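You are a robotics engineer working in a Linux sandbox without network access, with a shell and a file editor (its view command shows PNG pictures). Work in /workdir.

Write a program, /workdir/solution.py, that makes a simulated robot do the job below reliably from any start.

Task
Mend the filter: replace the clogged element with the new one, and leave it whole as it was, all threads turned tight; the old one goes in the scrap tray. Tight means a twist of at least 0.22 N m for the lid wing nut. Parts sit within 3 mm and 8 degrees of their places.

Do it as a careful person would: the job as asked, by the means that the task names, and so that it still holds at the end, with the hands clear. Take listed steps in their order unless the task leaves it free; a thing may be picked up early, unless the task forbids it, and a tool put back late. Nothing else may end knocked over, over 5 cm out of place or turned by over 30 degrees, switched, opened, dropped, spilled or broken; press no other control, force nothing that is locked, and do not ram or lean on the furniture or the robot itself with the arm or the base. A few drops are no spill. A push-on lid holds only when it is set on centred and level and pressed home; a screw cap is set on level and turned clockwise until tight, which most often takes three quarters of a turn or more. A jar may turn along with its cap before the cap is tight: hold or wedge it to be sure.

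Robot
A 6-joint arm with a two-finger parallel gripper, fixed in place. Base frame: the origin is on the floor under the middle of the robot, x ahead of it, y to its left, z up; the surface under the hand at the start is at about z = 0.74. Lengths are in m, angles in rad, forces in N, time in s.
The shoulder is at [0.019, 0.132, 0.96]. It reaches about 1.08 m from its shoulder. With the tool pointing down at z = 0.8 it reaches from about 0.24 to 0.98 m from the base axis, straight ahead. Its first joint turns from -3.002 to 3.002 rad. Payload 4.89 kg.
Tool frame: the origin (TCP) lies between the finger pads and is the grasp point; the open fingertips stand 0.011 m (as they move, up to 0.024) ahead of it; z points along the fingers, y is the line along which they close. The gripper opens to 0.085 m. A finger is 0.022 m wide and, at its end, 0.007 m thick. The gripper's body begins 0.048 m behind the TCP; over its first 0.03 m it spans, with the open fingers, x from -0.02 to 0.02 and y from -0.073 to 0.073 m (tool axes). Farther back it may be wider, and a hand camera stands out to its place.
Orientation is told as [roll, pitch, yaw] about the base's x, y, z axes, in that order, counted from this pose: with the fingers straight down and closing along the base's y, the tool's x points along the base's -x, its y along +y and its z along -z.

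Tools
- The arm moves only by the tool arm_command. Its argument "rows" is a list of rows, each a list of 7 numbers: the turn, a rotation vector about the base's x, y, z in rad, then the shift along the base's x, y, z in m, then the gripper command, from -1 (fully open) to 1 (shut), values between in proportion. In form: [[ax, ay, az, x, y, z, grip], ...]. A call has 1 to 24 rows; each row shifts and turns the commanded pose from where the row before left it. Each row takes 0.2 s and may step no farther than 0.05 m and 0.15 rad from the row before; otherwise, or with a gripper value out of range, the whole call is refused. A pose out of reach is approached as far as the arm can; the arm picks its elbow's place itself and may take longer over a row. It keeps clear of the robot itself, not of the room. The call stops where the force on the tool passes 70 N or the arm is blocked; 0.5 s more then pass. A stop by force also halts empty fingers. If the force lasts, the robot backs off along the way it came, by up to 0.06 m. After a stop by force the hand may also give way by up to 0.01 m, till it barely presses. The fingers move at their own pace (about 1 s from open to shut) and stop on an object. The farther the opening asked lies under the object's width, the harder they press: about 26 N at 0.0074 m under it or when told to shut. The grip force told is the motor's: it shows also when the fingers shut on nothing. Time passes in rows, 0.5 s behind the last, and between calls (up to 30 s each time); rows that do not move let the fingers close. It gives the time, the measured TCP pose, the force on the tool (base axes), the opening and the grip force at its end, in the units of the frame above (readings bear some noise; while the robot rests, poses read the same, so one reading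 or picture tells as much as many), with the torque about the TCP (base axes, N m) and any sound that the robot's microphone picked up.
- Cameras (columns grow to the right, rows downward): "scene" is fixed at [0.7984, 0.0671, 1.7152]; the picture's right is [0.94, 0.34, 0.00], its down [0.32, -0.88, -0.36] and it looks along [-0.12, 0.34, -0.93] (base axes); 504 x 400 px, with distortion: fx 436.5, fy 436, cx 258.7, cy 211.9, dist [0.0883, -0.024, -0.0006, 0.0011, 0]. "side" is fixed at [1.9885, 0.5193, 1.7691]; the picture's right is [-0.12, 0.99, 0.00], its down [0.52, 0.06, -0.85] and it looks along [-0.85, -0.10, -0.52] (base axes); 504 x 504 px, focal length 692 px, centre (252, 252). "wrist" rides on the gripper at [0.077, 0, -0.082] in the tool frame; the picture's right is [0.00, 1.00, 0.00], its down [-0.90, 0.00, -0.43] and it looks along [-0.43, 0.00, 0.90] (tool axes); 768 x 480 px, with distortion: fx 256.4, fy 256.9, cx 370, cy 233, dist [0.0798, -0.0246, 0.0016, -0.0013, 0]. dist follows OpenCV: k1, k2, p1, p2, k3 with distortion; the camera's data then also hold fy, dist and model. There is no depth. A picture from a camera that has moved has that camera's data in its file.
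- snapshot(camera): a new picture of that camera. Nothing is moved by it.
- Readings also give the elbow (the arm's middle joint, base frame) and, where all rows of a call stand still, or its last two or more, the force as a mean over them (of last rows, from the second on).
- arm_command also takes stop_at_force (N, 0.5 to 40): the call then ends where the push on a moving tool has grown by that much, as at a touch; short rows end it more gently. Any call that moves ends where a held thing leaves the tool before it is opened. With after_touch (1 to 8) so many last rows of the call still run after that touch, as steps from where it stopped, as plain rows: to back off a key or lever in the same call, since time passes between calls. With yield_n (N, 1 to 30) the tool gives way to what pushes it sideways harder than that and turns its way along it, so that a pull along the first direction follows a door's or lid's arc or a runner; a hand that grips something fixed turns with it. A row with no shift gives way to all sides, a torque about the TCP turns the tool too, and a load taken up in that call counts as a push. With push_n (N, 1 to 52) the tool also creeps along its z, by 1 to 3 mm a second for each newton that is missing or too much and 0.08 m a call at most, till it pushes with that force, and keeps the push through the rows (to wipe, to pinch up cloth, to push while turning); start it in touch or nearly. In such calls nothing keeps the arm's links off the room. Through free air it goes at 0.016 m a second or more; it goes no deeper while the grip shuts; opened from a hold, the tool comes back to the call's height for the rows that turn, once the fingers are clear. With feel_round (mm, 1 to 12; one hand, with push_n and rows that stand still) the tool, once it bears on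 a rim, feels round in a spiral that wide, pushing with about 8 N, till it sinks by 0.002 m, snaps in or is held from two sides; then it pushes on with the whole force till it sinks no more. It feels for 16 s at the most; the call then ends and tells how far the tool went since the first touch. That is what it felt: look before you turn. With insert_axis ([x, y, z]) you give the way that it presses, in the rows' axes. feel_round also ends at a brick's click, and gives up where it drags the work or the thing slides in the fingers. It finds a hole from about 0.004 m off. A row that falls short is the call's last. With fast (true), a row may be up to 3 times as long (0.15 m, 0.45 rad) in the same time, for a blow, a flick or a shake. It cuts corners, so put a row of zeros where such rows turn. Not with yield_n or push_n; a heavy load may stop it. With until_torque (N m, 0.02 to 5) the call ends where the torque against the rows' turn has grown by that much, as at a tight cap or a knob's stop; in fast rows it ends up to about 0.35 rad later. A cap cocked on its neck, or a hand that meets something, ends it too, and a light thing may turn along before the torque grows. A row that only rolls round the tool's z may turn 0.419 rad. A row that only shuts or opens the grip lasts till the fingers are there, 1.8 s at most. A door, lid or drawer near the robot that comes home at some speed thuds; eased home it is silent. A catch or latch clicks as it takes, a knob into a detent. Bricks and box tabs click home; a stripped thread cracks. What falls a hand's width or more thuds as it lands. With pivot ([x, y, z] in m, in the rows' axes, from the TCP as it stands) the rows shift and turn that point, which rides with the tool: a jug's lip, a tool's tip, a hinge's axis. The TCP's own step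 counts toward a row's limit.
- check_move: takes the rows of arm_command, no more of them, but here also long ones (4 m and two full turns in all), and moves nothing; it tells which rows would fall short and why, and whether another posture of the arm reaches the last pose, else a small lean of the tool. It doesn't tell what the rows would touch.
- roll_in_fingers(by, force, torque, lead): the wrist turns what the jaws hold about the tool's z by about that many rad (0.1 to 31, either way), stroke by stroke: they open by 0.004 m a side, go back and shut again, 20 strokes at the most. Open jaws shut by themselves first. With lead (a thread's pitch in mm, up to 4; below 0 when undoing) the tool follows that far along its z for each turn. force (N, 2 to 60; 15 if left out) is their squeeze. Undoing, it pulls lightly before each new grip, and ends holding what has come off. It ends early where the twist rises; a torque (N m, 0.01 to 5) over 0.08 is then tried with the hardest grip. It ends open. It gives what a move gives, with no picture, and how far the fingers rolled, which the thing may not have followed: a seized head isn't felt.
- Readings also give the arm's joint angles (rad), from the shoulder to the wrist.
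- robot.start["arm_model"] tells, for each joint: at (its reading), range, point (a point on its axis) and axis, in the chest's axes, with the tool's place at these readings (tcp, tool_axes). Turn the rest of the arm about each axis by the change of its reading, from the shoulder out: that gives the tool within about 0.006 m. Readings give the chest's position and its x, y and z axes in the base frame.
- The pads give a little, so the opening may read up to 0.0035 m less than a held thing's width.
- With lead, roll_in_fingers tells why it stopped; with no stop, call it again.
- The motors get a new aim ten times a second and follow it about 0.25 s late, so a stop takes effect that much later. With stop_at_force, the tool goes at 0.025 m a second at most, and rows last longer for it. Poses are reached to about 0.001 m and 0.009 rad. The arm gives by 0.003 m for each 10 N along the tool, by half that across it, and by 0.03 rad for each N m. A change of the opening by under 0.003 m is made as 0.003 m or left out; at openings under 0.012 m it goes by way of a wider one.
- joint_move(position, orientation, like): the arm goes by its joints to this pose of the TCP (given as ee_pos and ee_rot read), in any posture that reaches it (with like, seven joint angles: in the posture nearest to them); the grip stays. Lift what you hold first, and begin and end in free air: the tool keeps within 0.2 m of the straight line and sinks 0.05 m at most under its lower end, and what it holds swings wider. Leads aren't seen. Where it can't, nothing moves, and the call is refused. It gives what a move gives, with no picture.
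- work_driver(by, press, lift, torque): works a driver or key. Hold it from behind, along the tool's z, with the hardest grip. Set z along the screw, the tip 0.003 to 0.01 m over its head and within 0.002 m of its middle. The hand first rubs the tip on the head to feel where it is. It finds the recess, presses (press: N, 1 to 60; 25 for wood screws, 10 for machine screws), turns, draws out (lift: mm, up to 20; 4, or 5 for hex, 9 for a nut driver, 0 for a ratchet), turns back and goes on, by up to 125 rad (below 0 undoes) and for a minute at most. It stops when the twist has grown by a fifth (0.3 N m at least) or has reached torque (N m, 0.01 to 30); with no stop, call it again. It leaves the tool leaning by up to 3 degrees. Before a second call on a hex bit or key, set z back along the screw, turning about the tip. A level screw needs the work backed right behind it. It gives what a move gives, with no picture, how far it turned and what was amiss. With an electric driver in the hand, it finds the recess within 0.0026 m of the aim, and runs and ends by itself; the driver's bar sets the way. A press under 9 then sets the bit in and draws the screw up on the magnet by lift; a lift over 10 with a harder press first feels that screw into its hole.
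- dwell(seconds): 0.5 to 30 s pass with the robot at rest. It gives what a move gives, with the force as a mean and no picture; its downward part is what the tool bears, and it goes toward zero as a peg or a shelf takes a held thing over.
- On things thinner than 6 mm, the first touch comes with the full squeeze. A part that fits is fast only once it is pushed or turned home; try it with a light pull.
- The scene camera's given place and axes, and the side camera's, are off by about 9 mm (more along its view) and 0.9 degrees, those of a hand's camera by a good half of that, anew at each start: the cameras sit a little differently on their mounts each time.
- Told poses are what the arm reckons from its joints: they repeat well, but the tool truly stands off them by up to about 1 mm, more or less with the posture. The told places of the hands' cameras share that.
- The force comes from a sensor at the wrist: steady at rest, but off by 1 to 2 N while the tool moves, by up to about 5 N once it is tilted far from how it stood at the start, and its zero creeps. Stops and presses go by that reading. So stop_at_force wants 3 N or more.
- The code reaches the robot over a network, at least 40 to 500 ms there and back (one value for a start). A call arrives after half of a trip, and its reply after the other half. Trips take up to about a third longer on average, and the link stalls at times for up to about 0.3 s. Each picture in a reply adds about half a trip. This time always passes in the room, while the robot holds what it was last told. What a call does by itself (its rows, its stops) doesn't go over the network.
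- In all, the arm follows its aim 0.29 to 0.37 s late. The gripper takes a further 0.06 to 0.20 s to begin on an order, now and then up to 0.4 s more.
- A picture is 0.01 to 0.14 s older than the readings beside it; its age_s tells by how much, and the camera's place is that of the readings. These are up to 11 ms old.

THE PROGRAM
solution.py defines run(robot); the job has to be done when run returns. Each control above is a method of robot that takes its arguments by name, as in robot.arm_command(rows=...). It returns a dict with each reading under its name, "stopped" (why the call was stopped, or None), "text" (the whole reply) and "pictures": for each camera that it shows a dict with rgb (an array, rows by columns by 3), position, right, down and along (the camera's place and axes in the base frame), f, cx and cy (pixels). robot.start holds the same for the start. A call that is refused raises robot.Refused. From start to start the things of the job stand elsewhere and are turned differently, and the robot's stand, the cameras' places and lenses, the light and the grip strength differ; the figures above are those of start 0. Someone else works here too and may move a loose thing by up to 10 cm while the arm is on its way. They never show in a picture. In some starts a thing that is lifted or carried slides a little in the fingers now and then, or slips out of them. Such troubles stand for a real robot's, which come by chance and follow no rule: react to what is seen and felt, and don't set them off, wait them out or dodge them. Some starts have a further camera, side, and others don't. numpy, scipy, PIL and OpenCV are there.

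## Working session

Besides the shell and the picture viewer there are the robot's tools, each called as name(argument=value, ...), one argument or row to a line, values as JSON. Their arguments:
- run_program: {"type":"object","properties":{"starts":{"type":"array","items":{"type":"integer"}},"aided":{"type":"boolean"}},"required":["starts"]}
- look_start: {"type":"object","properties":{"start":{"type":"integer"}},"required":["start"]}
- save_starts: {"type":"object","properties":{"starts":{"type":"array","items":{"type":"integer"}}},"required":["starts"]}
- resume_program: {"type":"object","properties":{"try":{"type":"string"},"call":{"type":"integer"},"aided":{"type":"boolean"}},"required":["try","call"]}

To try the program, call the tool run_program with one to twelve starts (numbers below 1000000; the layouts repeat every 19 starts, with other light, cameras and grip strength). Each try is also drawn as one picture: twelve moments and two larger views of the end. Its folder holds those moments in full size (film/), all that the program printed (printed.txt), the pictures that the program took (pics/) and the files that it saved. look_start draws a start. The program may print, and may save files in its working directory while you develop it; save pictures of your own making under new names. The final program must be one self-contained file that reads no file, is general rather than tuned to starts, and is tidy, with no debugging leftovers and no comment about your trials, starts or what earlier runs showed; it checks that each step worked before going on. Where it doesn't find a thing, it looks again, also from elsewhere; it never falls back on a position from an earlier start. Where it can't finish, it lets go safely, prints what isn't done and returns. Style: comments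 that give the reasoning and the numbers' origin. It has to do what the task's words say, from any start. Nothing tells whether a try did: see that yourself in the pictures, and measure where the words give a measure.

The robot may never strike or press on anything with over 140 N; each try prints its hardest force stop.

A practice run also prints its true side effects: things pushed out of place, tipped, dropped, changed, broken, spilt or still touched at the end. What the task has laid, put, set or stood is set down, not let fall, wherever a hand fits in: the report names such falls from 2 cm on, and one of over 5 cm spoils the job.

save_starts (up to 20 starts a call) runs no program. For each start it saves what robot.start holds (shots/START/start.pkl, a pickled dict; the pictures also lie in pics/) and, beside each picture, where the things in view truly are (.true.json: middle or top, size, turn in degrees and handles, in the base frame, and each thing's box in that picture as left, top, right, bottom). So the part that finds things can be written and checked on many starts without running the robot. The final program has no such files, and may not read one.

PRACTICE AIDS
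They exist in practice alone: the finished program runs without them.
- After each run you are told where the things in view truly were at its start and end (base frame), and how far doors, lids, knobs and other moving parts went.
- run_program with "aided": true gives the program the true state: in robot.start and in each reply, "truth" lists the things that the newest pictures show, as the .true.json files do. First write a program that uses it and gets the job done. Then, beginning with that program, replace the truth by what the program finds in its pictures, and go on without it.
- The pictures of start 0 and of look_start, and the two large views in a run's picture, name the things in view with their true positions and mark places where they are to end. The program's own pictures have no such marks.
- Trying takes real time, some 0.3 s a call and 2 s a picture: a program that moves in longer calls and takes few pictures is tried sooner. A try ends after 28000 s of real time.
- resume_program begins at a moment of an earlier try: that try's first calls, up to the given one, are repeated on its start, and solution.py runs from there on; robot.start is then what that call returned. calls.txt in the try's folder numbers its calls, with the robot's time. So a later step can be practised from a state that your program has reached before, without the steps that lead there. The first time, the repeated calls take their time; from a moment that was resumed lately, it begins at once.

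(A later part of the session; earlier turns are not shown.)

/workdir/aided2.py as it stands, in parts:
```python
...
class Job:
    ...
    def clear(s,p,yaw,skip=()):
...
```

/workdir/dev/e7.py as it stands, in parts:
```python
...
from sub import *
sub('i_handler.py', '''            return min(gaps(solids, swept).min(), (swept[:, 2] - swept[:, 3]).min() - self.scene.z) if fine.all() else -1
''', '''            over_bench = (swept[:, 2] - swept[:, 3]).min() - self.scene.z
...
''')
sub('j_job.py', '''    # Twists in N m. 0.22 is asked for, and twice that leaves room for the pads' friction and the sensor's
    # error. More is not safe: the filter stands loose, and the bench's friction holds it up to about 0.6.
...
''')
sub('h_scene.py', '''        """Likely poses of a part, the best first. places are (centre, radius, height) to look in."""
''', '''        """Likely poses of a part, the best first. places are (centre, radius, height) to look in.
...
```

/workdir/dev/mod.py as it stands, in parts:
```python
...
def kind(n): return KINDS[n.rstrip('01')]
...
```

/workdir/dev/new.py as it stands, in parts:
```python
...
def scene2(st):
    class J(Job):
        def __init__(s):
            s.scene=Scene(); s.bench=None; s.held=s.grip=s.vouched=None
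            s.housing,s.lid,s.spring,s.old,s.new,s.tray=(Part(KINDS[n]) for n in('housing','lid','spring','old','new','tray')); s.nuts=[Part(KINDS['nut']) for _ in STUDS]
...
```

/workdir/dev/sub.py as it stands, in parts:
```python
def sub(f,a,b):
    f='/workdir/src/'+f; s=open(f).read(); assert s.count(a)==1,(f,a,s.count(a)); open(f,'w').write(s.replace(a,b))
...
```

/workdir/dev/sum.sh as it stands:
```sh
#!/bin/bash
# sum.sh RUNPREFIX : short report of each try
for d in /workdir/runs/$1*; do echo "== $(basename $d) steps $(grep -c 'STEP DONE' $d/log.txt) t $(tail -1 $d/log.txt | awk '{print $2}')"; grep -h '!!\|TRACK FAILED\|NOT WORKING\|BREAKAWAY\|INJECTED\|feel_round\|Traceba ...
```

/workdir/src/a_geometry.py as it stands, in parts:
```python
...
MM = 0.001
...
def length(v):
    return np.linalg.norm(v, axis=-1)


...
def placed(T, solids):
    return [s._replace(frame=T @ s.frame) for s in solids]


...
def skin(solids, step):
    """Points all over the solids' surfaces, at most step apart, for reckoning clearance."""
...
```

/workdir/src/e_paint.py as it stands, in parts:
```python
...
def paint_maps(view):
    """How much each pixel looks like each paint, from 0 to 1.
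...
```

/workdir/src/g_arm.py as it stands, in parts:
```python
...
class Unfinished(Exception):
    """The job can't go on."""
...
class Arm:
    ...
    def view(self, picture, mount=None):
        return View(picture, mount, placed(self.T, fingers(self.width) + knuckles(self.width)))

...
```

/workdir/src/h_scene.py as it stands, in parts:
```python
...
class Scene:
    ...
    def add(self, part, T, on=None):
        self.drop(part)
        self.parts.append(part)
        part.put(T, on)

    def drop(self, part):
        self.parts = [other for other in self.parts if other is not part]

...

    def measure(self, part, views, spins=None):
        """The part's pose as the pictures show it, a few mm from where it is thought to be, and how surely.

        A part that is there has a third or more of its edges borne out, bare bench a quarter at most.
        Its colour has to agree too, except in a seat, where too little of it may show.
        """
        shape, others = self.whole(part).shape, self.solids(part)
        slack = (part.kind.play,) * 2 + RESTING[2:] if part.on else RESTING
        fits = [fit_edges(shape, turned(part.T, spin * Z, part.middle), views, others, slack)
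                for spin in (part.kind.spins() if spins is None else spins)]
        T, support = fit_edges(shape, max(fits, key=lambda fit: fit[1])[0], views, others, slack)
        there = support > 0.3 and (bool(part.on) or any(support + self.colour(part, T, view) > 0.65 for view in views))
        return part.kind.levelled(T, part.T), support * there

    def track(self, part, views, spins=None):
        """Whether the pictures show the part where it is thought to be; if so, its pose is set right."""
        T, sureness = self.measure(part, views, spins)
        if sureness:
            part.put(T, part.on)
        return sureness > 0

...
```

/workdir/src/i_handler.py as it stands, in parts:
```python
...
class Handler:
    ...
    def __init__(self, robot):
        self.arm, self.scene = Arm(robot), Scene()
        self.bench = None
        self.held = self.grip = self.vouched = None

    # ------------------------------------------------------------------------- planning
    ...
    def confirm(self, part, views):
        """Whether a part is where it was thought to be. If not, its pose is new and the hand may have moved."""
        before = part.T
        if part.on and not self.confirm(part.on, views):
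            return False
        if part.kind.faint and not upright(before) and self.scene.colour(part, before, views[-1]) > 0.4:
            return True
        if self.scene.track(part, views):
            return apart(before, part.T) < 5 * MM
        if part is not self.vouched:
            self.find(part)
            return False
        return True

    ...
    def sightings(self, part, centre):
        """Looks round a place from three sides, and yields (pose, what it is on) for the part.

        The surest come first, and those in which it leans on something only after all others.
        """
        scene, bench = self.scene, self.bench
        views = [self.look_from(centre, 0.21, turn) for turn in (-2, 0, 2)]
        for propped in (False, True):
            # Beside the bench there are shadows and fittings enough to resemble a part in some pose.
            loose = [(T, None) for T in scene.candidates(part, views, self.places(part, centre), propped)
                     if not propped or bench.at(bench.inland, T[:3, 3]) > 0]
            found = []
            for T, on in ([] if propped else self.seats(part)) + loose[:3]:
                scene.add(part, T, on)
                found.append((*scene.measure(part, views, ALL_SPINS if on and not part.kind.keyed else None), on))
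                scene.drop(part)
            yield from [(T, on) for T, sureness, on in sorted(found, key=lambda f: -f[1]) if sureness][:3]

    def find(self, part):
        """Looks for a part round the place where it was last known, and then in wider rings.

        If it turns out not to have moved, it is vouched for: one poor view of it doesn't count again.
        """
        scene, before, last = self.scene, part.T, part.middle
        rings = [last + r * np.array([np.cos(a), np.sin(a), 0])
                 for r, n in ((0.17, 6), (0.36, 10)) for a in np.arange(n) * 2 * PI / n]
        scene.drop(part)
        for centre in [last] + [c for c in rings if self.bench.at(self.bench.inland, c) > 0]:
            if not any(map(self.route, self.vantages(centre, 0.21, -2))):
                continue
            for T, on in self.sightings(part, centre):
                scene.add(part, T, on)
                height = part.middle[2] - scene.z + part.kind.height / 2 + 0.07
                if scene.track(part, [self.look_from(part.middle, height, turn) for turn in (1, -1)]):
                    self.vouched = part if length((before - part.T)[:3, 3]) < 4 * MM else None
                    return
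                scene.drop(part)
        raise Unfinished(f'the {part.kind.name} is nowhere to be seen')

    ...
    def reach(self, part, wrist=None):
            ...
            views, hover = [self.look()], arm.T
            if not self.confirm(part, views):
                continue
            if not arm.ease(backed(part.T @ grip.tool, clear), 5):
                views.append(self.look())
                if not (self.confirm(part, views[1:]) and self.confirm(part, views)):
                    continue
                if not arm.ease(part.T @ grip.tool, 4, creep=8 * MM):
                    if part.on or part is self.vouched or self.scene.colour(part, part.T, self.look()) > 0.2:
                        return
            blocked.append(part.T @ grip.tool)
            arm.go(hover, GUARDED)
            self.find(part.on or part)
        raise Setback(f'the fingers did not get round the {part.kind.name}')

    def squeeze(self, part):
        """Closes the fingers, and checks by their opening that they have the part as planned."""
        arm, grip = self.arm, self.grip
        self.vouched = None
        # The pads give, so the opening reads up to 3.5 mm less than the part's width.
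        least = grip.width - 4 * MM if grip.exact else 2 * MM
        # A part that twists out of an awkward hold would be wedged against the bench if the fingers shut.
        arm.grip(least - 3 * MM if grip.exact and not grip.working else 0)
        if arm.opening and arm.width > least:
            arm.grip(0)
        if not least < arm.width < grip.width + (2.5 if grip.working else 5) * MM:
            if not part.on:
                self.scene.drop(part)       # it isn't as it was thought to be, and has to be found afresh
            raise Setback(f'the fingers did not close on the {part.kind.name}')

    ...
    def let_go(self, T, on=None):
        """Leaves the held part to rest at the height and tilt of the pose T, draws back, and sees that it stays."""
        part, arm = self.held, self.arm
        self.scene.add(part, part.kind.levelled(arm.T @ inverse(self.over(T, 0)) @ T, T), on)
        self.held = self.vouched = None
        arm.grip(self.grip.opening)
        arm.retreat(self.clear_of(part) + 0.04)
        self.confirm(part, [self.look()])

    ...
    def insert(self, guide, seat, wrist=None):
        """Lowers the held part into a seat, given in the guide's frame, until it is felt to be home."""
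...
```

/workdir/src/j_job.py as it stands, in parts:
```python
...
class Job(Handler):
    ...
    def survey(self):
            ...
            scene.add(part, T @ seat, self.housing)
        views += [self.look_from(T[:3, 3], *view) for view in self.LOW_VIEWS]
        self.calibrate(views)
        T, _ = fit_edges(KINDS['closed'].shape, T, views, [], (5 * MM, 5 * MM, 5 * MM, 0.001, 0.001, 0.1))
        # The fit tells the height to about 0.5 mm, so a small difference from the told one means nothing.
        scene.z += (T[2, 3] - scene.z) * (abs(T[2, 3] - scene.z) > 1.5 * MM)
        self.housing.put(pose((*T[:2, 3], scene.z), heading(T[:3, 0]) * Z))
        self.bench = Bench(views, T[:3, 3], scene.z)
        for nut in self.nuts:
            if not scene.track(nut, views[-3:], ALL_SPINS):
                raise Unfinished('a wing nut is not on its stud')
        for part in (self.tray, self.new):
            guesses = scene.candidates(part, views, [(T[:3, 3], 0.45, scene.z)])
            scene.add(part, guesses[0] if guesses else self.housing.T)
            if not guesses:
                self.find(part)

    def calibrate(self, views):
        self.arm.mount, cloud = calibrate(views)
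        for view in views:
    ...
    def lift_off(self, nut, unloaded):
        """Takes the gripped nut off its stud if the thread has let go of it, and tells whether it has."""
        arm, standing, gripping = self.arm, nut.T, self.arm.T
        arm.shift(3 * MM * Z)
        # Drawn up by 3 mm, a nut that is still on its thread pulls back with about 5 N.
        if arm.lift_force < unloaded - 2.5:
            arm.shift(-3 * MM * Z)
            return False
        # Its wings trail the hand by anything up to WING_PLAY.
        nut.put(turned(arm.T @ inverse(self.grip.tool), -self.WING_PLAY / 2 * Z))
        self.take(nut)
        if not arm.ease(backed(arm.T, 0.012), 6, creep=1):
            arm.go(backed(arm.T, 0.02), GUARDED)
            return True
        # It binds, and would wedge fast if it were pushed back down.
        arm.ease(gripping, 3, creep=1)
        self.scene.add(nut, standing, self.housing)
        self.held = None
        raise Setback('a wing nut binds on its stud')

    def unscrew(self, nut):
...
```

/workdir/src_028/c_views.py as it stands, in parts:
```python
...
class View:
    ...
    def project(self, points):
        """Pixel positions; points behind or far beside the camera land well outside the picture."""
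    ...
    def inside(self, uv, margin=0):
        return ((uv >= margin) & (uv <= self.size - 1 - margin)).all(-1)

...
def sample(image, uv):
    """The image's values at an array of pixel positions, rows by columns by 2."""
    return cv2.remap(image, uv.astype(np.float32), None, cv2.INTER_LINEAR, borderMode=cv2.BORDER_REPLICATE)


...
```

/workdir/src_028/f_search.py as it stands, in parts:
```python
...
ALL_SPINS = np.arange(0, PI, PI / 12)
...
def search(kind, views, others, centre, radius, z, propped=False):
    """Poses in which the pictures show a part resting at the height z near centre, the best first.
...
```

run_program(
  starts=[2012,2013,2014,2015,2016,2017,2018,2019,2020,2021,2022,2025],
)

```text
start 2012: the program ran to its end; ended at 807 s after 410 calls; force stops 0; side effects: none; picture: runs/029_start2012/film.png
truly, at the start (base frame, m): new element middle [0.527, 0.408, 0.796], turned -26.0 degrees; filter lid middle [0.624, 0.327, 0.869], turned 45.0 degrees; lid wing nut middle [0.583, 0.286, 0.886], turned 45.0 degrees; lid wing nut middle [0.665, 0.368, 0.886], turned 45.0 degrees; scrap top [0.61, 0.115, 0.744], turned 45.0 degrees; scrap tray middle [0.61, 0.115, 0.757], turned 45.0 degrees; filter housing middle [0.622, 0.329, 0.815], turned 45.0 degrees; return filter leaflet middle [0.38, 0.507, 0.873], turned 41.0 degrees
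truly, at the end (base frame, m): new element middle [0.624, 0.328, 0.808], turned -44.0 degrees; filter lid middle [0.623, 0.327, 0.869], turned 45.0 degrees; lid wing nut middle [0.582, 0.286, 0.886], turned 46.0 degrees; lid wing nut middle [0.665, 0.368, 0.886], turned 42.0 degrees; clogged element middle [0.608, 0.113, 0.8], turned 30.0 degrees; scrap top [0.61, 0.115, 0.744], turned 45.0 degrees; filter housing middle [0.621, 0.329, 0.815], turned 45.0 degrees; scrap tray middle [0.61, 0.115, 0.757], turned 45.0 degrees; return filter leaflet middle [0.38, 0.507, 0.873], turned 41.0 degrees
The filter is mended.

start 2013: the program ran to its end; ended at 797 s after 427 calls; force stops 0; side effects: none; picture: runs/029_start2013/film.png
truly, at the start (base frame, m): new element middle [0.791, 0.33, 0.796], turned -136.0 degrees; filter lid middle [0.624, 0.256, 0.869], turned 45.0 degrees; lid wing nut middle [0.583, 0.215, 0.886], turned 45.0 degrees; lid wing nut middle [0.665, 0.297, 0.886], turned 45.0 degrees; scrap top [0.61, 0.044, 0.744], turned 45.0 degrees; return filter leaflet middle [0.465, 0.479, 0.873], turned 63.0 degrees; filter housing middle [0.621, 0.258, 0.815], turned 45.0 degrees; scrap tray middle [0.61, 0.044, 0.757], turned 45.0 degrees
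truly, at the end (base frame, m): new element middle [0.623, 0.255, 0.808], turned -140.0 degrees; filter lid middle [0.623, 0.256, 0.869], turned 44.0 degrees; lid wing nut middle [0.582, 0.215, 0.886], turned -138.0 degrees; lid wing nut middle [0.665, 0.296, 0.886], turned 40.0 degrees; clogged element middle [0.61, 0.045, 0.8], turned 14.0 degrees; scrap top [0.61, 0.044, 0.744], turned 45.0 degrees; filter housing middle [0.621, 0.258, 0.815], turned 44.0 degrees; scrap tray middle [0.61, 0.044, 0.757], turned 45.0 degrees; return filter leaflet middle [0.465, 0.479, 0.873], turned 63.0 degrees
The filter is mended.

start 2014: the program ran to its end; ended at 832 s after 406 calls; force stops 0; side effects: none; picture: runs/029_start2014/film.png
truly, at the start (base frame, m): new element middle [0.791, 0.475, 0.796], turned 159.0 degrees; filter lid middle [0.588, 0.433, 0.869], turned 45.0 degrees; lid wing nut middle [0.547, 0.392, 0.886], turned 45.0 degrees; lid wing nut middle [0.629, 0.474, 0.886], turned 45.0 degrees; scrap top [0.574, 0.221, 0.744], turned 45.0 degrees; return filter leaflet middle [0.41, 0.643, 0.873], turned 52.0 degrees; filter housing middle [0.586, 0.435, 0.815], turned 45.0 degrees
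truly, at the end (base frame, m): new element middle [0.59, 0.431, 0.808], turned 163.0 degrees; filter lid middle [0.589, 0.432, 0.869], turned 44.0 degrees; lid wing nut middle [0.547, 0.393, 0.886], turned -5.0 degrees; lid wing nut middle [0.631, 0.473, 0.886], turned 175.0 degrees; clogged element middle [0.575, 0.22, 0.8], turned 30.0 degrees; scrap top [0.574, 0.221, 0.744], turned 45.0 degrees; filter housing middle [0.587, 0.435, 0.815], turned 44.0 degrees; scrap tray middle [0.574, 0.221, 0.757], turned 45.0 degrees; return filter leaflet middle [0.41, 0.643, 0.873], turned 52.0 degrees
The filter is mended.

start 2015: the program ran to its end; ended at 777 s after 403 calls; force stops 0; side effects: none; picture: runs/029_start2015/film.png
truly, at the start (base frame, m): new element middle [0.728, 0.331, 0.796], turned 78.0 degrees; filter lid middle [0.553, 0.256, 0.869], turned 45.0 degrees; lid wing nut middle [0.512, 0.215, 0.886], turned 45.0 degrees; lid wing nut middle [0.594, 0.297, 0.886], turned 45.0 degrees; scrap top [0.539, 0.044, 0.744], turned 45.0 degrees; scrap tray middle [0.539, 0.044, 0.757], turned 45.0 degrees
truly, at the end (base frame, m): new element middle [0.553, 0.255, 0.808], turned 60.0 degrees; filter lid middle [0.553, 0.254, 0.869], turned 45.0 degrees; lid wing nut middle [0.512, 0.214, 0.886], turned 45.0 degrees; lid wing nut middle [0.595, 0.295, 0.886], turned 45.0 degrees; clogged element middle [0.538, 0.042, 0.8], turned 0.0 degrees; scrap top [0.539, 0.044, 0.744], turned 45.0 degrees; filter housing middle [0.552, 0.257, 0.815], turned 45.0 degrees; return filter leaflet middle [0.363, 0.406, 0.873], turned 41.0 degrees; scrap tray middle [0.539, 0.044, 0.757], turned 45.0 degrees
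The filter is mended.

start 2016: the program ran to its end; ended at 844 s after 434 calls; force stops 0; side effects: none; picture: runs/029_start2016/film.png
truly, at the start (base frame, m): new element middle [0.685, 0.487, 0.796], turned 68.0 degrees; filter lid middle [0.553, 0.397, 0.869], turned 45.0 degrees; lid wing nut middle [0.512, 0.356, 0.886], turned 45.0 degrees; lid wing nut middle [0.594, 0.438, 0.886], turned 45.0 degrees; scrap top [0.539, 0.185, 0.744], turned 45.0 degrees; return filter leaflet middle [0.424, 0.604, 0.873], turned 51.0 degrees; filter housing middle [0.551, 0.4, 0.815], turned 45.0 degrees
truly, at the end (base frame, m): new element middle [0.552, 0.395, 0.808], turned 76.0 degrees; filter lid middle [0.553, 0.397, 0.869], turned 44.0 degrees; lid wing nut middle [0.511, 0.356, 0.886], turned -132.0 degrees; lid wing nut middle [0.594, 0.436, 0.886], turned 177.0 degrees; clogged element middle [0.539, 0.184, 0.8], turned 15.0 degrees; scrap top [0.539, 0.185, 0.744], turned 45.0 degrees; filter housing middle [0.551, 0.398, 0.815], turned 44.0 degrees; return filter leaflet middle [0.424, 0.604, 0.873], turned 51.0 degrees; scrap tray middle [0.539, 0.185, 0.757], turned 45.0 degrees
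The filter is mended.

start 2017: the program ran to its end; ended at 902 s after 439 calls; force stops 0; side effects: none; picture: runs/029_start2017/film.png
truly, at the start (base frame, m): new element middle [0.678, 0.313, 0.796], turned 15.0 degrees; filter lid middle [0.553, 0.327, 0.869], turned 45.0 degrees; lid wing nut middle [0.512, 0.286, 0.886], turned 45.0 degrees; lid wing nut middle [0.594, 0.368, 0.886], turned 45.0 degrees; scrap top [0.539, 0.115, 0.744], turned 45.0 degrees
truly, at the end (base frame, m): new element middle [0.553, 0.327, 0.808], turned 21.0 degrees; filter lid middle [0.552, 0.326, 0.869], turned 45.0 degrees; lid wing nut middle [0.512, 0.286, 0.886], turned 42.0 degrees; lid wing nut middle [0.594, 0.368, 0.886], turned -139.0 degrees; clogged element middle [0.539, 0.113, 0.8], turned 30.0 degrees; scrap top [0.539, 0.115, 0.744], turned 45.0 degrees; filter housing middle [0.551, 0.329, 0.815], turned 45.0 degrees; scrap tray middle [0.539, 0.115, 0.757], turned 45.0 degrees; return filter leaflet middle [0.361, 0.513, 0.873], turned 29.0 degrees
The filter is mended.

start 2018: the program ran to its end; ended at 788 s after 410 calls; force stops 0; side effects: none; picture: runs/029_start2018/film.png
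truly, at the start (base frame, m): new element middle [0.638, 0.489, 0.796], turned -29.0 degrees; filter lid middle [0.694, 0.398, 0.869], turned 45.0 degrees; lid wing nut middle [0.653, 0.356, 0.886], turned 45.0 degrees; lid wing nut middle [0.735, 0.439, 0.886], turned 45.0 degrees; scrap top [0.68, 0.185, 0.744], turned 45.0 degrees; scrap tray middle [0.68, 0.185, 0.757], turned 45.0 degrees
truly, at the end (base frame, m): new element middle [0.694, 0.397, 0.808], turned -32.0 degrees; filter lid middle [0.694, 0.397, 0.869], turned 44.0 degrees; lid wing nut middle [0.653, 0.356, 0.886], turned 42.0 degrees; lid wing nut middle [0.736, 0.437, 0.886], turned 42.0 degrees; clogged element middle [0.681, 0.185, 0.8], turned 30.0 degrees; scrap top [0.68, 0.185, 0.744], turned 45.0 degrees; filter housing middle [0.692, 0.399, 0.815], turned 44.0 degrees; return filter leaflet middle [0.482, 0.56, 0.873], turned 50.0 degrees; scrap tray middle [0.68, 0.185, 0.757], turned 45.0 degrees
The filter is mended.

start 2019: the program ran to its end; ended at 968 s after 436 calls; force stops 0; side effects: none; picture: runs/029_start2019/film.png
truly, at the start (base frame, m): new element middle [0.815, 0.541, 0.796], turned 50.0 degrees; filter lid middle [0.659, 0.362, 0.869], turned 45.0 degrees; lid wing nut middle [0.618, 0.321, 0.886], turned 45.0 degrees; lid wing nut middle [0.7, 0.403, 0.886], turned 45.0 degrees; scrap top [0.645, 0.15, 0.744], turned 45.0 degrees; return filter leaflet middle [0.505, 0.474, 0.873], turned 46.0 degrees
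truly, at the end (base frame, m): new element middle [0.658, 0.362, 0.808], turned 25.0 degrees; filter lid middle [0.659, 0.363, 0.869], turned 45.0 degrees; lid wing nut middle [0.617, 0.322, 0.886], turned 45.0 degrees; lid wing nut middle [0.7, 0.403, 0.886], turned -134.0 degrees; clogged element middle [0.645, 0.151, 0.8], turned 30.0 degrees; scrap top [0.645, 0.15, 0.744], turned 45.0 degrees; filter housing middle [0.656, 0.365, 0.815], turned 45.0 degrees; return filter leaflet middle [0.505, 0.474, 0.873], turned 46.0 degrees; scrap tray middle [0.645, 0.15, 0.757], turned 45.0 degrees
The filter is mended.

start 2020: the program ran to its end; ended at 1144 s after 544 calls; force stops 0; side effects: none; picture: runs/029_start2020/film.png
truly, at the start (base frame, m): new element middle [0.69, 0.247, 0.796], turned 44.0 degrees; filter lid middle [0.588, 0.291, 0.869], turned 45.0 degrees; lid wing nut middle [0.547, 0.25, 0.886], turned 45.0 degrees; lid wing nut middle [0.629, 0.332, 0.886], turned 45.0 degrees; scrap top [0.574, 0.079, 0.744], turned 45.0 degrees
truly, at the end (base frame, m): new element middle [0.589, 0.29, 0.808], turned 80.0 degrees; filter lid middle [0.589, 0.29, 0.869], turned 44.0 degrees; lid wing nut middle [0.547, 0.25, 0.886], turned 58.0 degrees; lid wing nut middle [0.63, 0.331, 0.886], turned 38.0 degrees; clogged element middle [0.576, 0.079, 0.8], turned 91.0 degrees; scrap top [0.574, 0.079, 0.744], turned 45.0 degrees; filter housing middle [0.587, 0.293, 0.815], turned 44.0 degrees; return filter leaflet middle [0.509, 0.489, 0.873], turned 51.0 degrees; scrap tray middle [0.574, 0.079, 0.757], turned 45.0 degrees
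The filter is mended.

start 2021: the program ran to its end; ended at 845 s after 437 calls; force stops 0; side effects: none; picture: runs/029_start2021/film.png
truly, at the start (base frame, m): new element middle [0.621, 0.489, 0.796], turned -14.0 degrees; filter lid middle [0.518, 0.362, 0.869], turned 45.0 degrees; lid wing nut middle [0.477, 0.321, 0.886], turned 45.0 degrees; lid wing nut middle [0.559, 0.403, 0.886], turned 45.0 degrees; scrap top [0.503, 0.15, 0.744], turned 45.0 degrees; return filter leaflet middle [0.298, 0.544, 0.873], turned 29.0 degrees; filter housing middle [0.515, 0.364, 0.815], turned 45.0 degrees
truly, at the end (base frame, m): new element middle [0.517, 0.363, 0.808], turned -12.0 degrees; filter lid middle [0.517, 0.363, 0.869], turned 45.0 degrees; lid wing nut middle [0.476, 0.321, 0.886], turned 45.0 degrees; lid wing nut middle [0.558, 0.403, 0.886], turned 39.0 degrees; clogged element middle [0.503, 0.15, 0.8], turned 29.0 degrees; scrap top [0.503, 0.15, 0.744], turned 45.0 degrees; filter housing middle [0.515, 0.364, 0.815], turned 45.0 degrees; scrap tray middle [0.503, 0.15, 0.757], turned 45.0 degrees; return filter leaflet middle [0.298, 0.544, 0.873], turned 29.0 degrees
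The filter is mended.

start 2022: the program ran to its end; ended at 861 s after 416 calls; force stops 0; side effects: none; picture: runs/029_start2022/film.png
truly, at the start (base frame, m): new element middle [0.751, 0.396, 0.796], turned 137.0 degrees; filter lid middle [0.518, 0.362, 0.869], turned 45.0 degrees; lid wing nut middle [0.477, 0.321, 0.886], turned 45.0 degrees; lid wing nut middle [0.559, 0.403, 0.886], turned 45.0 degrees; scrap top [0.503, 0.15, 0.744], turned 45.0 degrees; return filter leaflet middle [0.343, 0.548, 0.873], turned 42.0 degrees; filter housing middle [0.515, 0.364, 0.815], turned 45.0 degrees
truly, at the end (base frame, m): new element middle [0.517, 0.36, 0.808], turned 155.0 degrees; filter lid middle [0.518, 0.36, 0.869], turned 44.0 degrees; lid wing nut middle [0.476, 0.319, 0.886], turned -142.0 degrees; lid wing nut middle [0.559, 0.4, 0.886], turned 175.0 degrees; clogged element middle [0.503, 0.149, 0.8], turned 30.0 degrees; scrap top [0.503, 0.15, 0.744], turned 45.0 degrees; filter housing middle [0.516, 0.362, 0.815], turned 44.0 degrees; return filter leaflet middle [0.343, 0.548, 0.873], turned 42.0 degrees; scrap tray middle [0.503, 0.15, 0.757], turned 45.0 degrees
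The filter is mended.

start 2025: the program ran to its end; ended at 851 s after 425 calls; force stops 0; side effects: none; picture: runs/029_start2025/film.png
truly, at the start (base frame, m): new element middle [0.852, 0.268, 0.796], turned 72.0 degrees; filter lid middle [0.624, 0.256, 0.869], turned 45.0 degrees; lid wing nut middle [0.583, 0.215, 0.886], turned 45.0 degrees; lid wing nut middle [0.665, 0.297, 0.886], turned 45.0 degrees; scrap top [0.61, 0.044, 0.744], turned 45.0 degrees; scrap tray middle [0.61, 0.044, 0.757], turned 45.0 degrees
truly, at the end (base frame, m): new element middle [0.624, 0.257, 0.808], turned 72.0 degrees; filter lid middle [0.624, 0.257, 0.869], turned 45.0 degrees; lid wing nut middle [0.582, 0.215, 0.886], turned -135.0 degrees; lid wing nut middle [0.664, 0.298, 0.886], turned 41.0 degrees; clogged element middle [0.61, 0.044, 0.8], turned 0.0 degrees; scrap top [0.61, 0.044, 0.744], turned 45.0 degrees; filter housing middle [0.621, 0.259, 0.815], turned 45.0 degrees; return filter leaflet middle [0.445, 0.41, 0.873], turned 56.0 degrees; scrap tray middle [0.61, 0.044, 0.757], turned 45.0 degrees
The filter is mended.
```

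```bash
cd /workdir && cat > dev/tw.py <<'EOF'
import sys,glob,re
for d in sorted(glob.glob('runs/'+sys.argv[1]+'*')):
    L=open(d+'/log.txt').read().split('\n'); out=[]; sp=''
    for i,l in enumerate(L):
        if '> tighten' in l:
            tw=[]
            for m in L[i+1:]:
                if 'track' in m.lower(): break
                if 'r -0.08' in m: tw.append(float(re.search(r'Mz (\S+)',m)[1]))
            out.append(tw[-1])
    print(d,'twist',out)
EOF
dev/sum.sh 029 130 | grep -v feel_round; python dev/tw.py 029
```

```text
== 029_start2012 steps 11 t 806
== 029_start2013 steps 11 t 796
345 650 inhand wing nut pic 60 s 0.64 [-0.2 -0. 1.5] [ 0. -1.2 0.6] NOT WORKING 
== 029_start2014 steps 11 t 832
== 029_start2015 steps 11 t 777
== 029_start2016 steps 11 t 844
 85 181 !! Setback a part slipped out of the fingers
 87 184 > find wing nut
== 029_start2017 steps 11 t 902
268 544 TRACK FAILED wing nut 1 pic 52 s 0.03 c 0.00 moved [-1. -0. 0.] 0.6 
268 544 > find wing nut
361 745 inhand wing nut pic 67 s 0.61 [-0.5 0.2 0.8] [ 0. -1.7 0.3] NOT WORKING 
== 029_start2018 steps 11 t 788
== 029_start2019 steps 11 t 967
213 474 inhand new element pic 35 s 0.59 [ 0.3 0.4 -0.4] [-0. 0.1 0.3] NOT WORKING 
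285 620 TRACK FAILED wing nut 1 pic 57 s 0.05 c 0.00 moved [ 1. -0.3 0. ] 1.9 
285 620 > find wing nut
== 029_start2020 steps 11 t 1144
185 377 !! Setback a part slipped out of the fingers
187 380 > find lid
250 498 TRACK FAILED new element 1 pic 46 s 0.04 c 0.00 moved [-0.7 -1.1 0. ] 0.0 
250 498 > find new element
283 609 TRACK FAILED new element 2 pic 60 s 0.16 c 0.00 moved [ 1.7 -4.7 -0.1] -2.0 
288 619 TRACK FAILED new element 2 pic 62 s 0.15 c 0.00 moved [-1.2 -3.5 -0.1] -3.2 
303 648 TRACK FAILED new element 1 pic 68 s 0.07 c 0.00 moved [ 0.1 -0.9 0. ] 0.0 
305 651 TRACK FAILED new element 1 pic 69 s 0.25 c 0.00 moved [-0.2 -0.5 -0. ] -0.0 
305 651 TRACK FAILED new element 2 pic 69 s 0.17 c 0.00 moved [-0.1 -0.5 -0.1] -0.0 
342 719 TRACK FAILED spring 1 pic 79 s 0.18 c 0.00 moved [ 1.7 -1. -0. ] 0.0 
342 719 > find spring
361 781 TRACK FAILED spring 2 pic 87 s 0.28 c 0.00 moved [-0.5 0.2 -0. ] -0.0 
== 029_start2021 steps 11 t 845
 88 188 !! Setback a part slipped out of the fingers
 90 191 > find wing nut
== 029_start2022 steps 11 t 860
== 029_start2025 steps 11 t 851
348 702 inhand wing nut pic 60 s 0.60 [-0.6 0.1 0.5] [-0.1 -1. 0.2] NOT WORKING 
runs/029_start2012 twist [0.53, 0.46]
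runs/029_start2013 twist [0.47, 0.46]
runs/029_start2014 twist [0.5, 0.52]
runs/029_start2015 twist [0.46, 0.49]
runs/029_start2016 twist [0.47, 0.46]
runs/029_start2017 twist [0.52, 0.51]
runs/029_start2018 twist [0.45, 0.51]
runs/029_start2019 twist [0.46, 0.49]
runs/029_start2020 twist [0.46, 0.49]
runs/029_start2021 twist [0.56, 0.47]
runs/029_start2022 twist [0.47, 0.57]
runs/029_start2025 twist [0.46, 0.46]
```

```bash
cd /workdir && sed 's/  */ /g' runs/029_start2020/log.txt | awk '$1>=248 && $1<=392' | grep -v '^[0-9]* [0-9]* \. ' | sed 's/array//g' | cut -c1-190
```

```text
250 498 TRACK FAILED new element 1 pic 46 s 0.04 c 0.00 moved [-0.7 -1.1 0. ] 0.0 
250 498 > find new element
257 512 candidates new element [] cpu 1.7
257 512 sighting new element seated [590.1 288.4 752. ] 0.00 
257 512 candidates PROPPED new element [] cpu 8.2
264 540 candidates new element [] cpu 1.4
264 540 sighting new element seated [589.6 292. 752. ] 0.00 
264 540 candidates PROPPED new element [] cpu 6.4
271 564 candidates new element [] cpu 1.3
271 564 sighting new element seated [587.7 290.8 752. ] 0.00 
271 564 candidates PROPPED new element [(([623. , 218.6, 751.4]), '35', '')] cpu 6.8
271 564 sighting new element loose [623.2 218.6 751.4] 0.00 
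278 589 candidates new element [] cpu 1.7
278 589 sighting new element seated [587.4 295.4 752. ] 0.00 
278 589 candidates PROPPED new element [(([690.3, 248.7, 844.2]), '144', ''), (([745.8, 220. , 756.9]), '36', '')] cpu 7.6
278 589 sighting new element loose [690.6 248.2 844.2] 0.35 
278 589 sighting new element loose [746.1 219.7 756.9] 0.31 
283 609 TRACK FAILED new element 2 pic 60 s 0.16 c 0.00 moved [ 1.7 -4.7 -0.1] -2.0 
288 619 TRACK FAILED new element 2 pic 62 s 0.15 c 0.00 moved [-1.2 -3.5 -0.1] -3.2 
295 632 candidates new element [(([690.8, 248.4, 740. ]), '0', '')] cpu 3.2
295 632 sighting new element seated [588.8 290.5 752. ] 0.00 
295 632 sighting new element loose [690.8 248.4 740. ] 0.53 
300 644 track new element 2 pic 67 s 0.30 c 0.44 moved [-0.1 0.2 -0. ] -0.1 
300 644 grip working width 49 opening 69 lean 0 cpu 0.2
303 648 TRACK FAILED new element 1 pic 68 s 0.07 c 0.00 moved [ 0.1 -0.9 0. ] 0.0 
305 651 TRACK FAILED new element 1 pic 69 s 0.25 c 0.00 moved [-0.2 -0.5 -0. ] -0.0 
305 651 TRACK FAILED new element 2 pic 69 s 0.17 c 0.00 moved [-0.1 -0.5 -0.1] -0.0 
308 658 > insert housing
311 662 inhand new element pic 70 s 0.58 [ 0.6 -0.3 -0.8] [ 0.7 0.1 -0.2] working 
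311 662 track housing 1 pic 70 s 0.42 c 0.61 moved [-0.2 -0.2 0.1] -0.5 
313 664 inhand new element pic 71 s 0.50 [ 0.2 -0.2 -0.7] [ 0.7 -0.1 0.2] working 
313 664 track housing 1 pic 71 s 0.41 c 0.63 moved [-0. 0. 0.1] 0.1 
313 664 track housing 2 pic 71 s 0.42 c 0.61 moved [0.1 0. 0.1] -0.0 
316 678 > let_go housing
319 681 track housing 1 pic 72 s 0.48 c 0.90 moved [0. 0.1 0. ] 0.3 
319 681 track new element 1 pic 72 s 0.51 c 0.00 moved [ 0.9 -0.4 0.1] 0.0 
319 681 STEP DONE 7
319 681 > fit spring new element
319 681 > fetch spring
319 681 > pick spring
319 681 > reach spring
319 681 grip working width 21 opening 41 lean 0 cpu 0.3
322 688 track spring 1 pic 73 s 0.65 c 0.78 moved [-0.1 0.1 -0. ] 0.0 
324 692 track spring 1 pic 74 s 0.54 c 0.81 moved [ 0.2 0.4 -0. ] 0.0 
324 692 track spring 2 pic 74 s 0.58 c 0.76 moved [-0.1 -0.2 -0.1] 0.0 
326 694 colour at grip 0.82
328 698 > insert new element
332 703 inhand spring pic 76 s 0.53 [-2.3 -0.3 1.4] [ 0.1 -4.9 0.2] working 
332 703 track housing 1 pic 76 s 0.50 c 0.85 moved [ 0.4 -0.3 -0. ] 0.2 
332 703 track new element 1 pic 76 s 0.63 c 0.00 moved [-0.2 0.7 -0. ] 0.0 
334 706 inhand spring pic 77 s 0.54 [1. 0.1 0.7] [ 0.1 0.7 -0. ] working 
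334 706 track housing 1 pic 77 s 0.48 c 0.85 moved [0.3 0.2 0.1] -0.1 
334 706 track new element 1 pic 77 s 0.63 c 0.00 moved [-0.1 -0.1 -0.1] -0.0 
334 706 track housing 2 pic 77 s 0.49 c 0.85 moved [ 0.1 -0. 0.1] 0.0 
334 706 track new element 2 pic 77 s 0.62 c 0.00 moved [ 0. -0. -0.1] -0.0 
336 711 > let_go housing
339 714 track housing 1 pic 78 s 0.51 c 0.81 moved [ 0.2 -0.2 -0. ] -0.2 
339 714 track spring 1 pic 78 s 0.41 c 0.00 moved [-0.2 -1. 0. ] 0.0 
339 714 STEP DONE 8
339 714 > fit_lid
342 719 track housing 1 pic 79 s 0.48 c 0.86 moved [-0.6 0.4 0. ] -0.0 
342 719 TRACK FAILED spring 1 pic 79 s 0.18 c 0.00 moved [ 1.7 -1. -0. ] 0.0 
342 719 > find spring
349 734 candidates spring [] cpu 5.3
349 734 sighting spring seated [590.8 289.6 860. ] 0.00 
349 734 candidates PROPPED spring [] cpu 11.6
356 768 candidates spring [] cpu 4.0
356 768 sighting spring seated [591.3 290.4 860. ] 0.35 
361 781 TRACK FAILED spring 2 pic 87 s 0.28 c 0.00 moved [-0.5 0.2 -0. ] -0.0 
361 781 candidates PROPPED spring [] cpu 9.3
368 803 candidates spring [] cpu 2.8
368 803 sighting spring seated [591. 290.6 860. ] 0.46 
373 814 track spring 2 pic 92 s 0.32 c 0.00 moved [-0.8 -0.2 -0. ] 0.0 
373 814 > fit lid housing
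373 814 > fetch lid
373 814 > pick lid
373 814 > reach lid
373 814 grip working width 68 opening 85 lean 0 cpu 0.0
376 820 track lid 1 pic 93 s 0.68 c 0.93 moved [ 0.2 0.1 -0.4] -0.0 
378 823 track lid 1 pic 94 s 0.68 c 0.96 moved [-0.3 0. -0.6] -0.1 
378 823 track lid 2 pic 94 s 0.66 c 0.93 moved [ 0.1 0. -0.7] 0.0 
380 828 colour at grip 0.95
382 832 > insert housing
385 836 inhand lid pic 96 s 0.54 [0. 0.5 0.9] [-0. 0.2 0.2] working 
385 836 track housing 1 pic 96 s 0.46 c 0.72 moved [0.3 0.1 0. ] 0.5 
387 839 inhand lid pic 97 s 0.53 [0.2 0.5 0.9] [-0. 0.2 0. ] working 
387 839 track housing 1 pic 97 s 0.48 c 0.75 moved [-0.1 0.4 0. ] 0.1 
387 839 track housing 2 pic 97 s 0.47 c 0.72 moved [ 0.1 -0.2 0. ] -0.1 
390 849 > let_go housing
```

```bash
cd /workdir && cat > dev/mont.py <<'EOF'
import glob,sys
from PIL import Image, ImageDraw
P=sorted((p for p in glob.glob(f'runs/{sys.argv[1]}/pics/*.png') if '/000_' not in p),key=lambda p:int(p.split('/')[-1].split('_')[0]))
I=list(map(int,sys.argv[2:])); im=Image.new('RGB',(1536,320*((len(I)+2)//3)))
for k,i in enumerate(I):
    a=Image.open(P[i-1]).resize((512,320)); ImageDraw.Draw(a).text((5,5),str(i),fill='white'); im.paste(a,((k%3)*512,(k//3)*320))
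im.save('c.png')
EOF
python dev/mont.py 029_start2020 46 48 60 67 68 69 79 87 93
```

```text
(no output)
```

View /workdir/c.png

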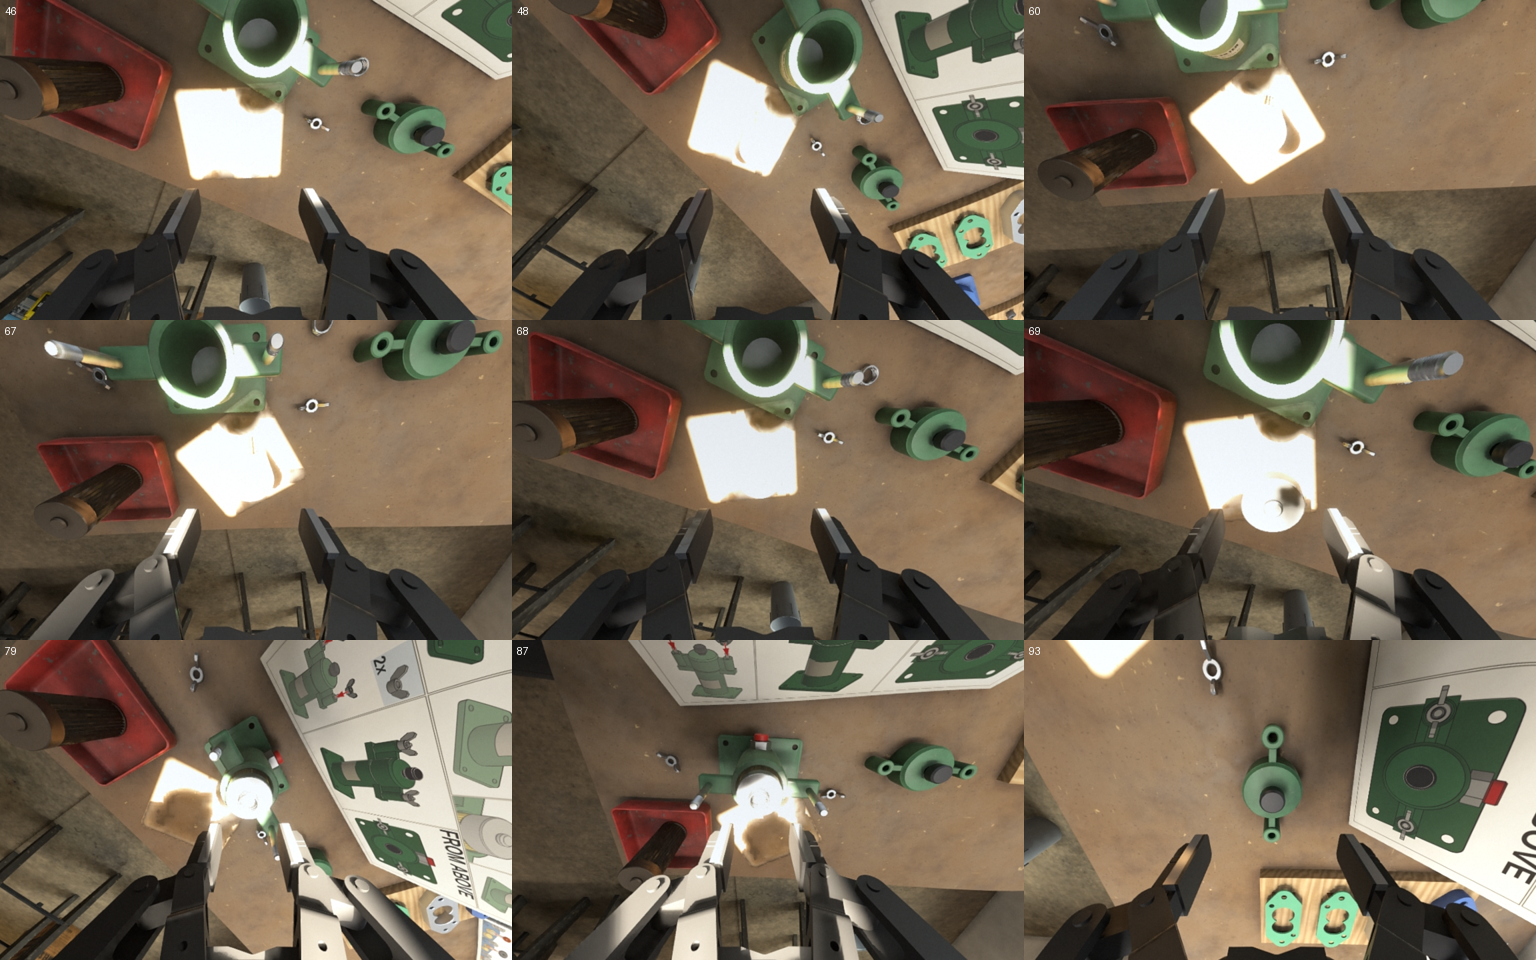

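save_starts(
  starts=[3000,3001,3002,3003,3004,3005,3006,3007,3008,3009,3010,3011,3012,3013,3014,3015,3016,3017,3018,3019],
)

```text
shots/3000: start.pkl, pics/000_scene.true.json, pics/000_wrist.true.json, pics/000_side.true.json
shots/3001: start.pkl, pics/000_scene.true.json, pics/000_wrist.true.json, pics/000_side.true.json
shots/3002: start.pkl, pics/000_scene.true.json, pics/000_wrist.true.json, pics/000_side.true.json
shots/3003: start.pkl, pics/000_scene.true.json, pics/000_wrist.true.json, pics/000_side.true.json
shots/3004: start.pkl, pics/000_scene.true.json, pics/000_wrist.true.json, pics/000_side.true.json
shots/3005: start.pkl, pics/000_scene.true.json, pics/000_wrist.true.json, pics/000_side.true.json
shots/3006: start.pkl, pics/000_scene.true.json, pics/000_wrist.true.json, pics/000_side.true.json
shots/3007: start.pkl, pics/000_scene.true.json, pics/000_wrist.true.json, pics/000_side.true.json
shots/3008: start.pkl, pics/000_scene.true.json, pics/000_wrist.true.json, pics/000_side.true.json
shots/3009: start.pkl, pics/000_scene.true.json, pics/000_wrist.true.json, pics/000_side.true.json
shots/3010: start.pkl, pics/000_scene.true.json, pics/000_wrist.true.json, pics/000_side.true.json
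shots/3011: start.pkl, pics/000_scene.true.json, pics/000_wrist.true.json, pics/000_side.true.json
shots/3012: start.pkl, pics/000_scene.true.json, pics/000_wrist.true.json, pics/000_side.true.json
shots/3013: start.pkl, pics/000_scene.true.json, pics/000_wrist.true.json, pics/000_side.true.json
shots/3014: start.pkl, pics/000_scene.true.json, pics/000_wrist.true.json, pics/000_side.true.json
shots/3015: start.pkl, pics/000_scene.true.json, pics/000_wrist.true.json, pics/000_side.true.json
shots/3016: start.pkl, pics/000_scene.true.json, pics/000_wrist.true.json, pics/000_side.true.json
shots/3017: start.pkl, pics/000_scene.true.json, pics/000_wrist.true.json, pics/000_side.true.json
shots/3018: start.pkl, pics/000_scene.true.json, pics/000_wrist.true.json, pics/000_side.true.json
shots/3019: start.pkl, pics/000_scene.true.json, pics/000_wrist.true.json, pics/000_side.true.json
```

```bash
cd /workdir && cp -r src src_029 && cat > dev/e8.py <<'EOF'
import sys; sys.path.insert(0, 'dev')
from sub import *
sub('h_scene.py', '''    def measure(self, part, views, spins=None):
''', '''    def dazzled(self, part, view):
        """Whether glare washes out a third or more of a part's place in a picture."""
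        uv = view.project(skin(placed(part.T, part.kind.shape), 5 * MM))
        return (sample(paint_maps(view)['glare'], uv[None]) * view.inside(uv)).mean() > 0.3

    def measure(self, part, views, spins=None):
''')
sub('i_handler.py', '''        self.held = self.grip = self.vouched = None
''', '''        self.held = self.grip = None
        self.vouched = set()    # parts that were searched for and proved to be in their places
''')
sub('i_handler.py', '''        if part is not self.vouched:
            self.find(part)
''', '''        if part not in self.vouched:
            self.find(part, self.scene.dazzled(part, views[-1]))
''')
sub('i_handler.py', '''    def find(self, part):
        """Looks for a part round the place where it was last known, and then in wider rings.

        If it turns out not to have moved, it is vouched for: one poor view of it doesn't count again.
        """
        scene, before, last = self.scene, part.T, part.middle
''', '''    def find(self, part, dazzled=False):
        """Looks for a part round the place where it was last known, and then in wider rings.

        If it turns out not to have moved, it is vouched for: one poor view of it doesn't count again.
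        So is one whose place lies in glare, if it is nowhere else near by; touch will then tell.
        """
        scene, before, was_on, last = self.scene, part.T, part.on, part.middle
''')
sub('i_handler.py', '''        scene.drop(part)
        for centre in [last]''', '''        scene.drop(part)
        self.vouched.discard(part)
        for centre in [last]''')
sub('i_handler.py', '''                    self.vouched = part if length((before - part.T)[:3, 3]) < 4 * MM else None
                    return
                scene.drop(part)
''', '''                    if length((before - part.T)[:3, 3]) < 4 * MM:
                        self.vouched.add(part)
                    return
                scene.drop(part)
            if dazzled:
                scene.add(part, before, was_on)
                self.vouched.add(part)
                return
''')
sub('i_handler.py', 'part.on or part is self.vouched or', 'part.on or part in self.vouched or')
sub('i_handler.py', '''        arm, grip = self.arm, self.grip
        self.vouched = None
''', '''        arm, grip = self.arm, self.grip
        self.vouched.clear()
''')
sub('i_handler.py', '''        self.held = self.vouched = None
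''', '''        self.held = None
        self.vouched.clear()
''')
sub('j_job.py', '''        for nut in self.nuts:
            if not scene.track(nut, views[-3:], ALL_SPINS):
                raise Unfinished('a wing nut is not on its stud')
        for part''', '''        unseen = [nut for nut in self.nuts if not scene.track(nut, views[-3:], ALL_SPINS)]
        for part''')
sub('j_job.py', '''            if not guesses:
                self.find(part)
''', '''            if not guesses:
                self.find(part)
        for nut in unseen:
            self.find(nut, any(scene.dazzled(nut, view) for view in views[-3:]))
''')
EOF
python dev/e8.py; grep -n vouched src/*.py | cut -c1-110; sed -i 's/s.held=s.grip=s.vouched=None/s.held=s.grip=None; s.vouched=set()/' dev/new.py; ls shots/3000 shots/3000/pics; head -c 600 shots/3000/pics/*scene.true.json
```

```text
src/i_handler.py:72:        self.vouched = set()    # parts that were searched for and proved to be in their p
src/i_handler.py:234:        if part not in self.vouched:
src/i_handler.py:271:        If it turns out not to have moved, it is vouched for: one poor view of it doesn't
src/i_handler.py:278:        self.vouched.discard(part)
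src/i_handler.py:287:                        self.vouched.add(part)
src/i_handler.py:292:                self.vouched.add(part)
src/i_handler.py:329:                    if part.on or part in self.vouched or self.scene.colour(part, part.T,
src/i_handler.py:339:        self.vouched.clear()
src/i_handler.py:379:        self.vouched.clear()
shots/3000:
pics
start.pkl

shots/3000/pics:
000_scene.json
000_scene.png
000_scene.true.json
000_side.json
000_side.png
000_side.true.json
000_wrist.json
000_wrist.png
000_wrist.true.json
{"time_s": 0.0, "things": [{"name": "new element", "centre": [0.527, 0.408, 0.796], "size": [0.05, 0.049, 0.112], "yaw": -26.0, "tilt": 0, "foot_top_z": [0.74, 0.852], "box": [299, 158, 319, 183]}, {"name": "filter lid", "centre": [0.624, 0.327, 0.869], "size": [0.138, 0.068, 0.058], "yaw": 45.0, "tilt": 0, "foot_top_z": [0.84, 0.898], "box": [288, 193, 335, 216]}, {"name": "lid wing nut", "centre": [0.583, 0.286, 0.886], "size": [0.04, 0.017, 0.021], "yaw": 45.0, "tilt": 0, "foot_top_z": [0.876, 0.897], "box": [286, 197, 300, 204]}, {"name": "lid wing nut", "centre": [0.665, 0.368, 0.886], "s
```

save_starts(
  starts=[3020,3021,3022,3023,3024,3025,3026,3027,3028,3029,3030,3031,3032,3033,3034,3035,3036,3037,3038,3039],
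)

```text
shots/3020: start.pkl, pics/000_scene.true.json, pics/000_wrist.true.json, pics/000_side.true.json
shots/3021: start.pkl, pics/000_scene.true.json, pics/000_wrist.true.json, pics/000_side.true.json
shots/3022: start.pkl, pics/000_scene.true.json, pics/000_wrist.true.json, pics/000_side.true.json
shots/3023: start.pkl, pics/000_scene.true.json, pics/000_wrist.true.json, pics/000_side.true.json
shots/3024: start.pkl, pics/000_scene.true.json, pics/000_wrist.true.json, pics/000_side.true.json
shots/3025: start.pkl, pics/000_scene.true.json, pics/000_wrist.true.json, pics/000_side.true.json
shots/3026: start.pkl, pics/000_scene.true.json, pics/000_wrist.true.json, pics/000_side.true.json
shots/3027: start.pkl, pics/000_scene.true.json, pics/000_wrist.true.json, pics/000_side.true.json
shots/3028: start.pkl, pics/000_scene.true.json, pics/000_wrist.true.json, pics/000_side.true.json
shots/3029: start.pkl, pics/000_scene.true.json, pics/000_wrist.true.json, pics/000_side.true.json
shots/3030: start.pkl, pics/000_scene.true.json, pics/000_wrist.true.json, pics/000_side.true.json
shots/3031: start.pkl, pics/000_scene.true.json, pics/000_wrist.true.json, pics/000_side.true.json
shots/3032: start.pkl, pics/000_scene.true.json, pics/000_wrist.true.json, pics/000_side.true.json
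shots/3033: start.pkl, pics/000_scene.true.json, pics/000_wrist.true.json, pics/000_side.true.json
shots/3034: start.pkl, pics/000_scene.true.json, pics/000_wrist.true.json, pics/000_side.true.json
shots/3035: start.pkl, pics/000_scene.true.json, pics/000_wrist.true.json, pics/000_side.true.json
shots/3036: start.pkl, pics/000_scene.true.json, pics/000_wrist.true.json, pics/000_side.true.json
shots/3037: start.pkl, pics/000_scene.true.json, pics/000_wrist.true.json, pics/000_side.true.json
shots/3038: start.pkl, pics/000_scene.true.json, pics/000_wrist.true.json, pics/000_side.true.json
shots/3039: start.pkl, pics/000_scene.true.json, pics/000_wrist.true.json, pics/000_side.true.json
```

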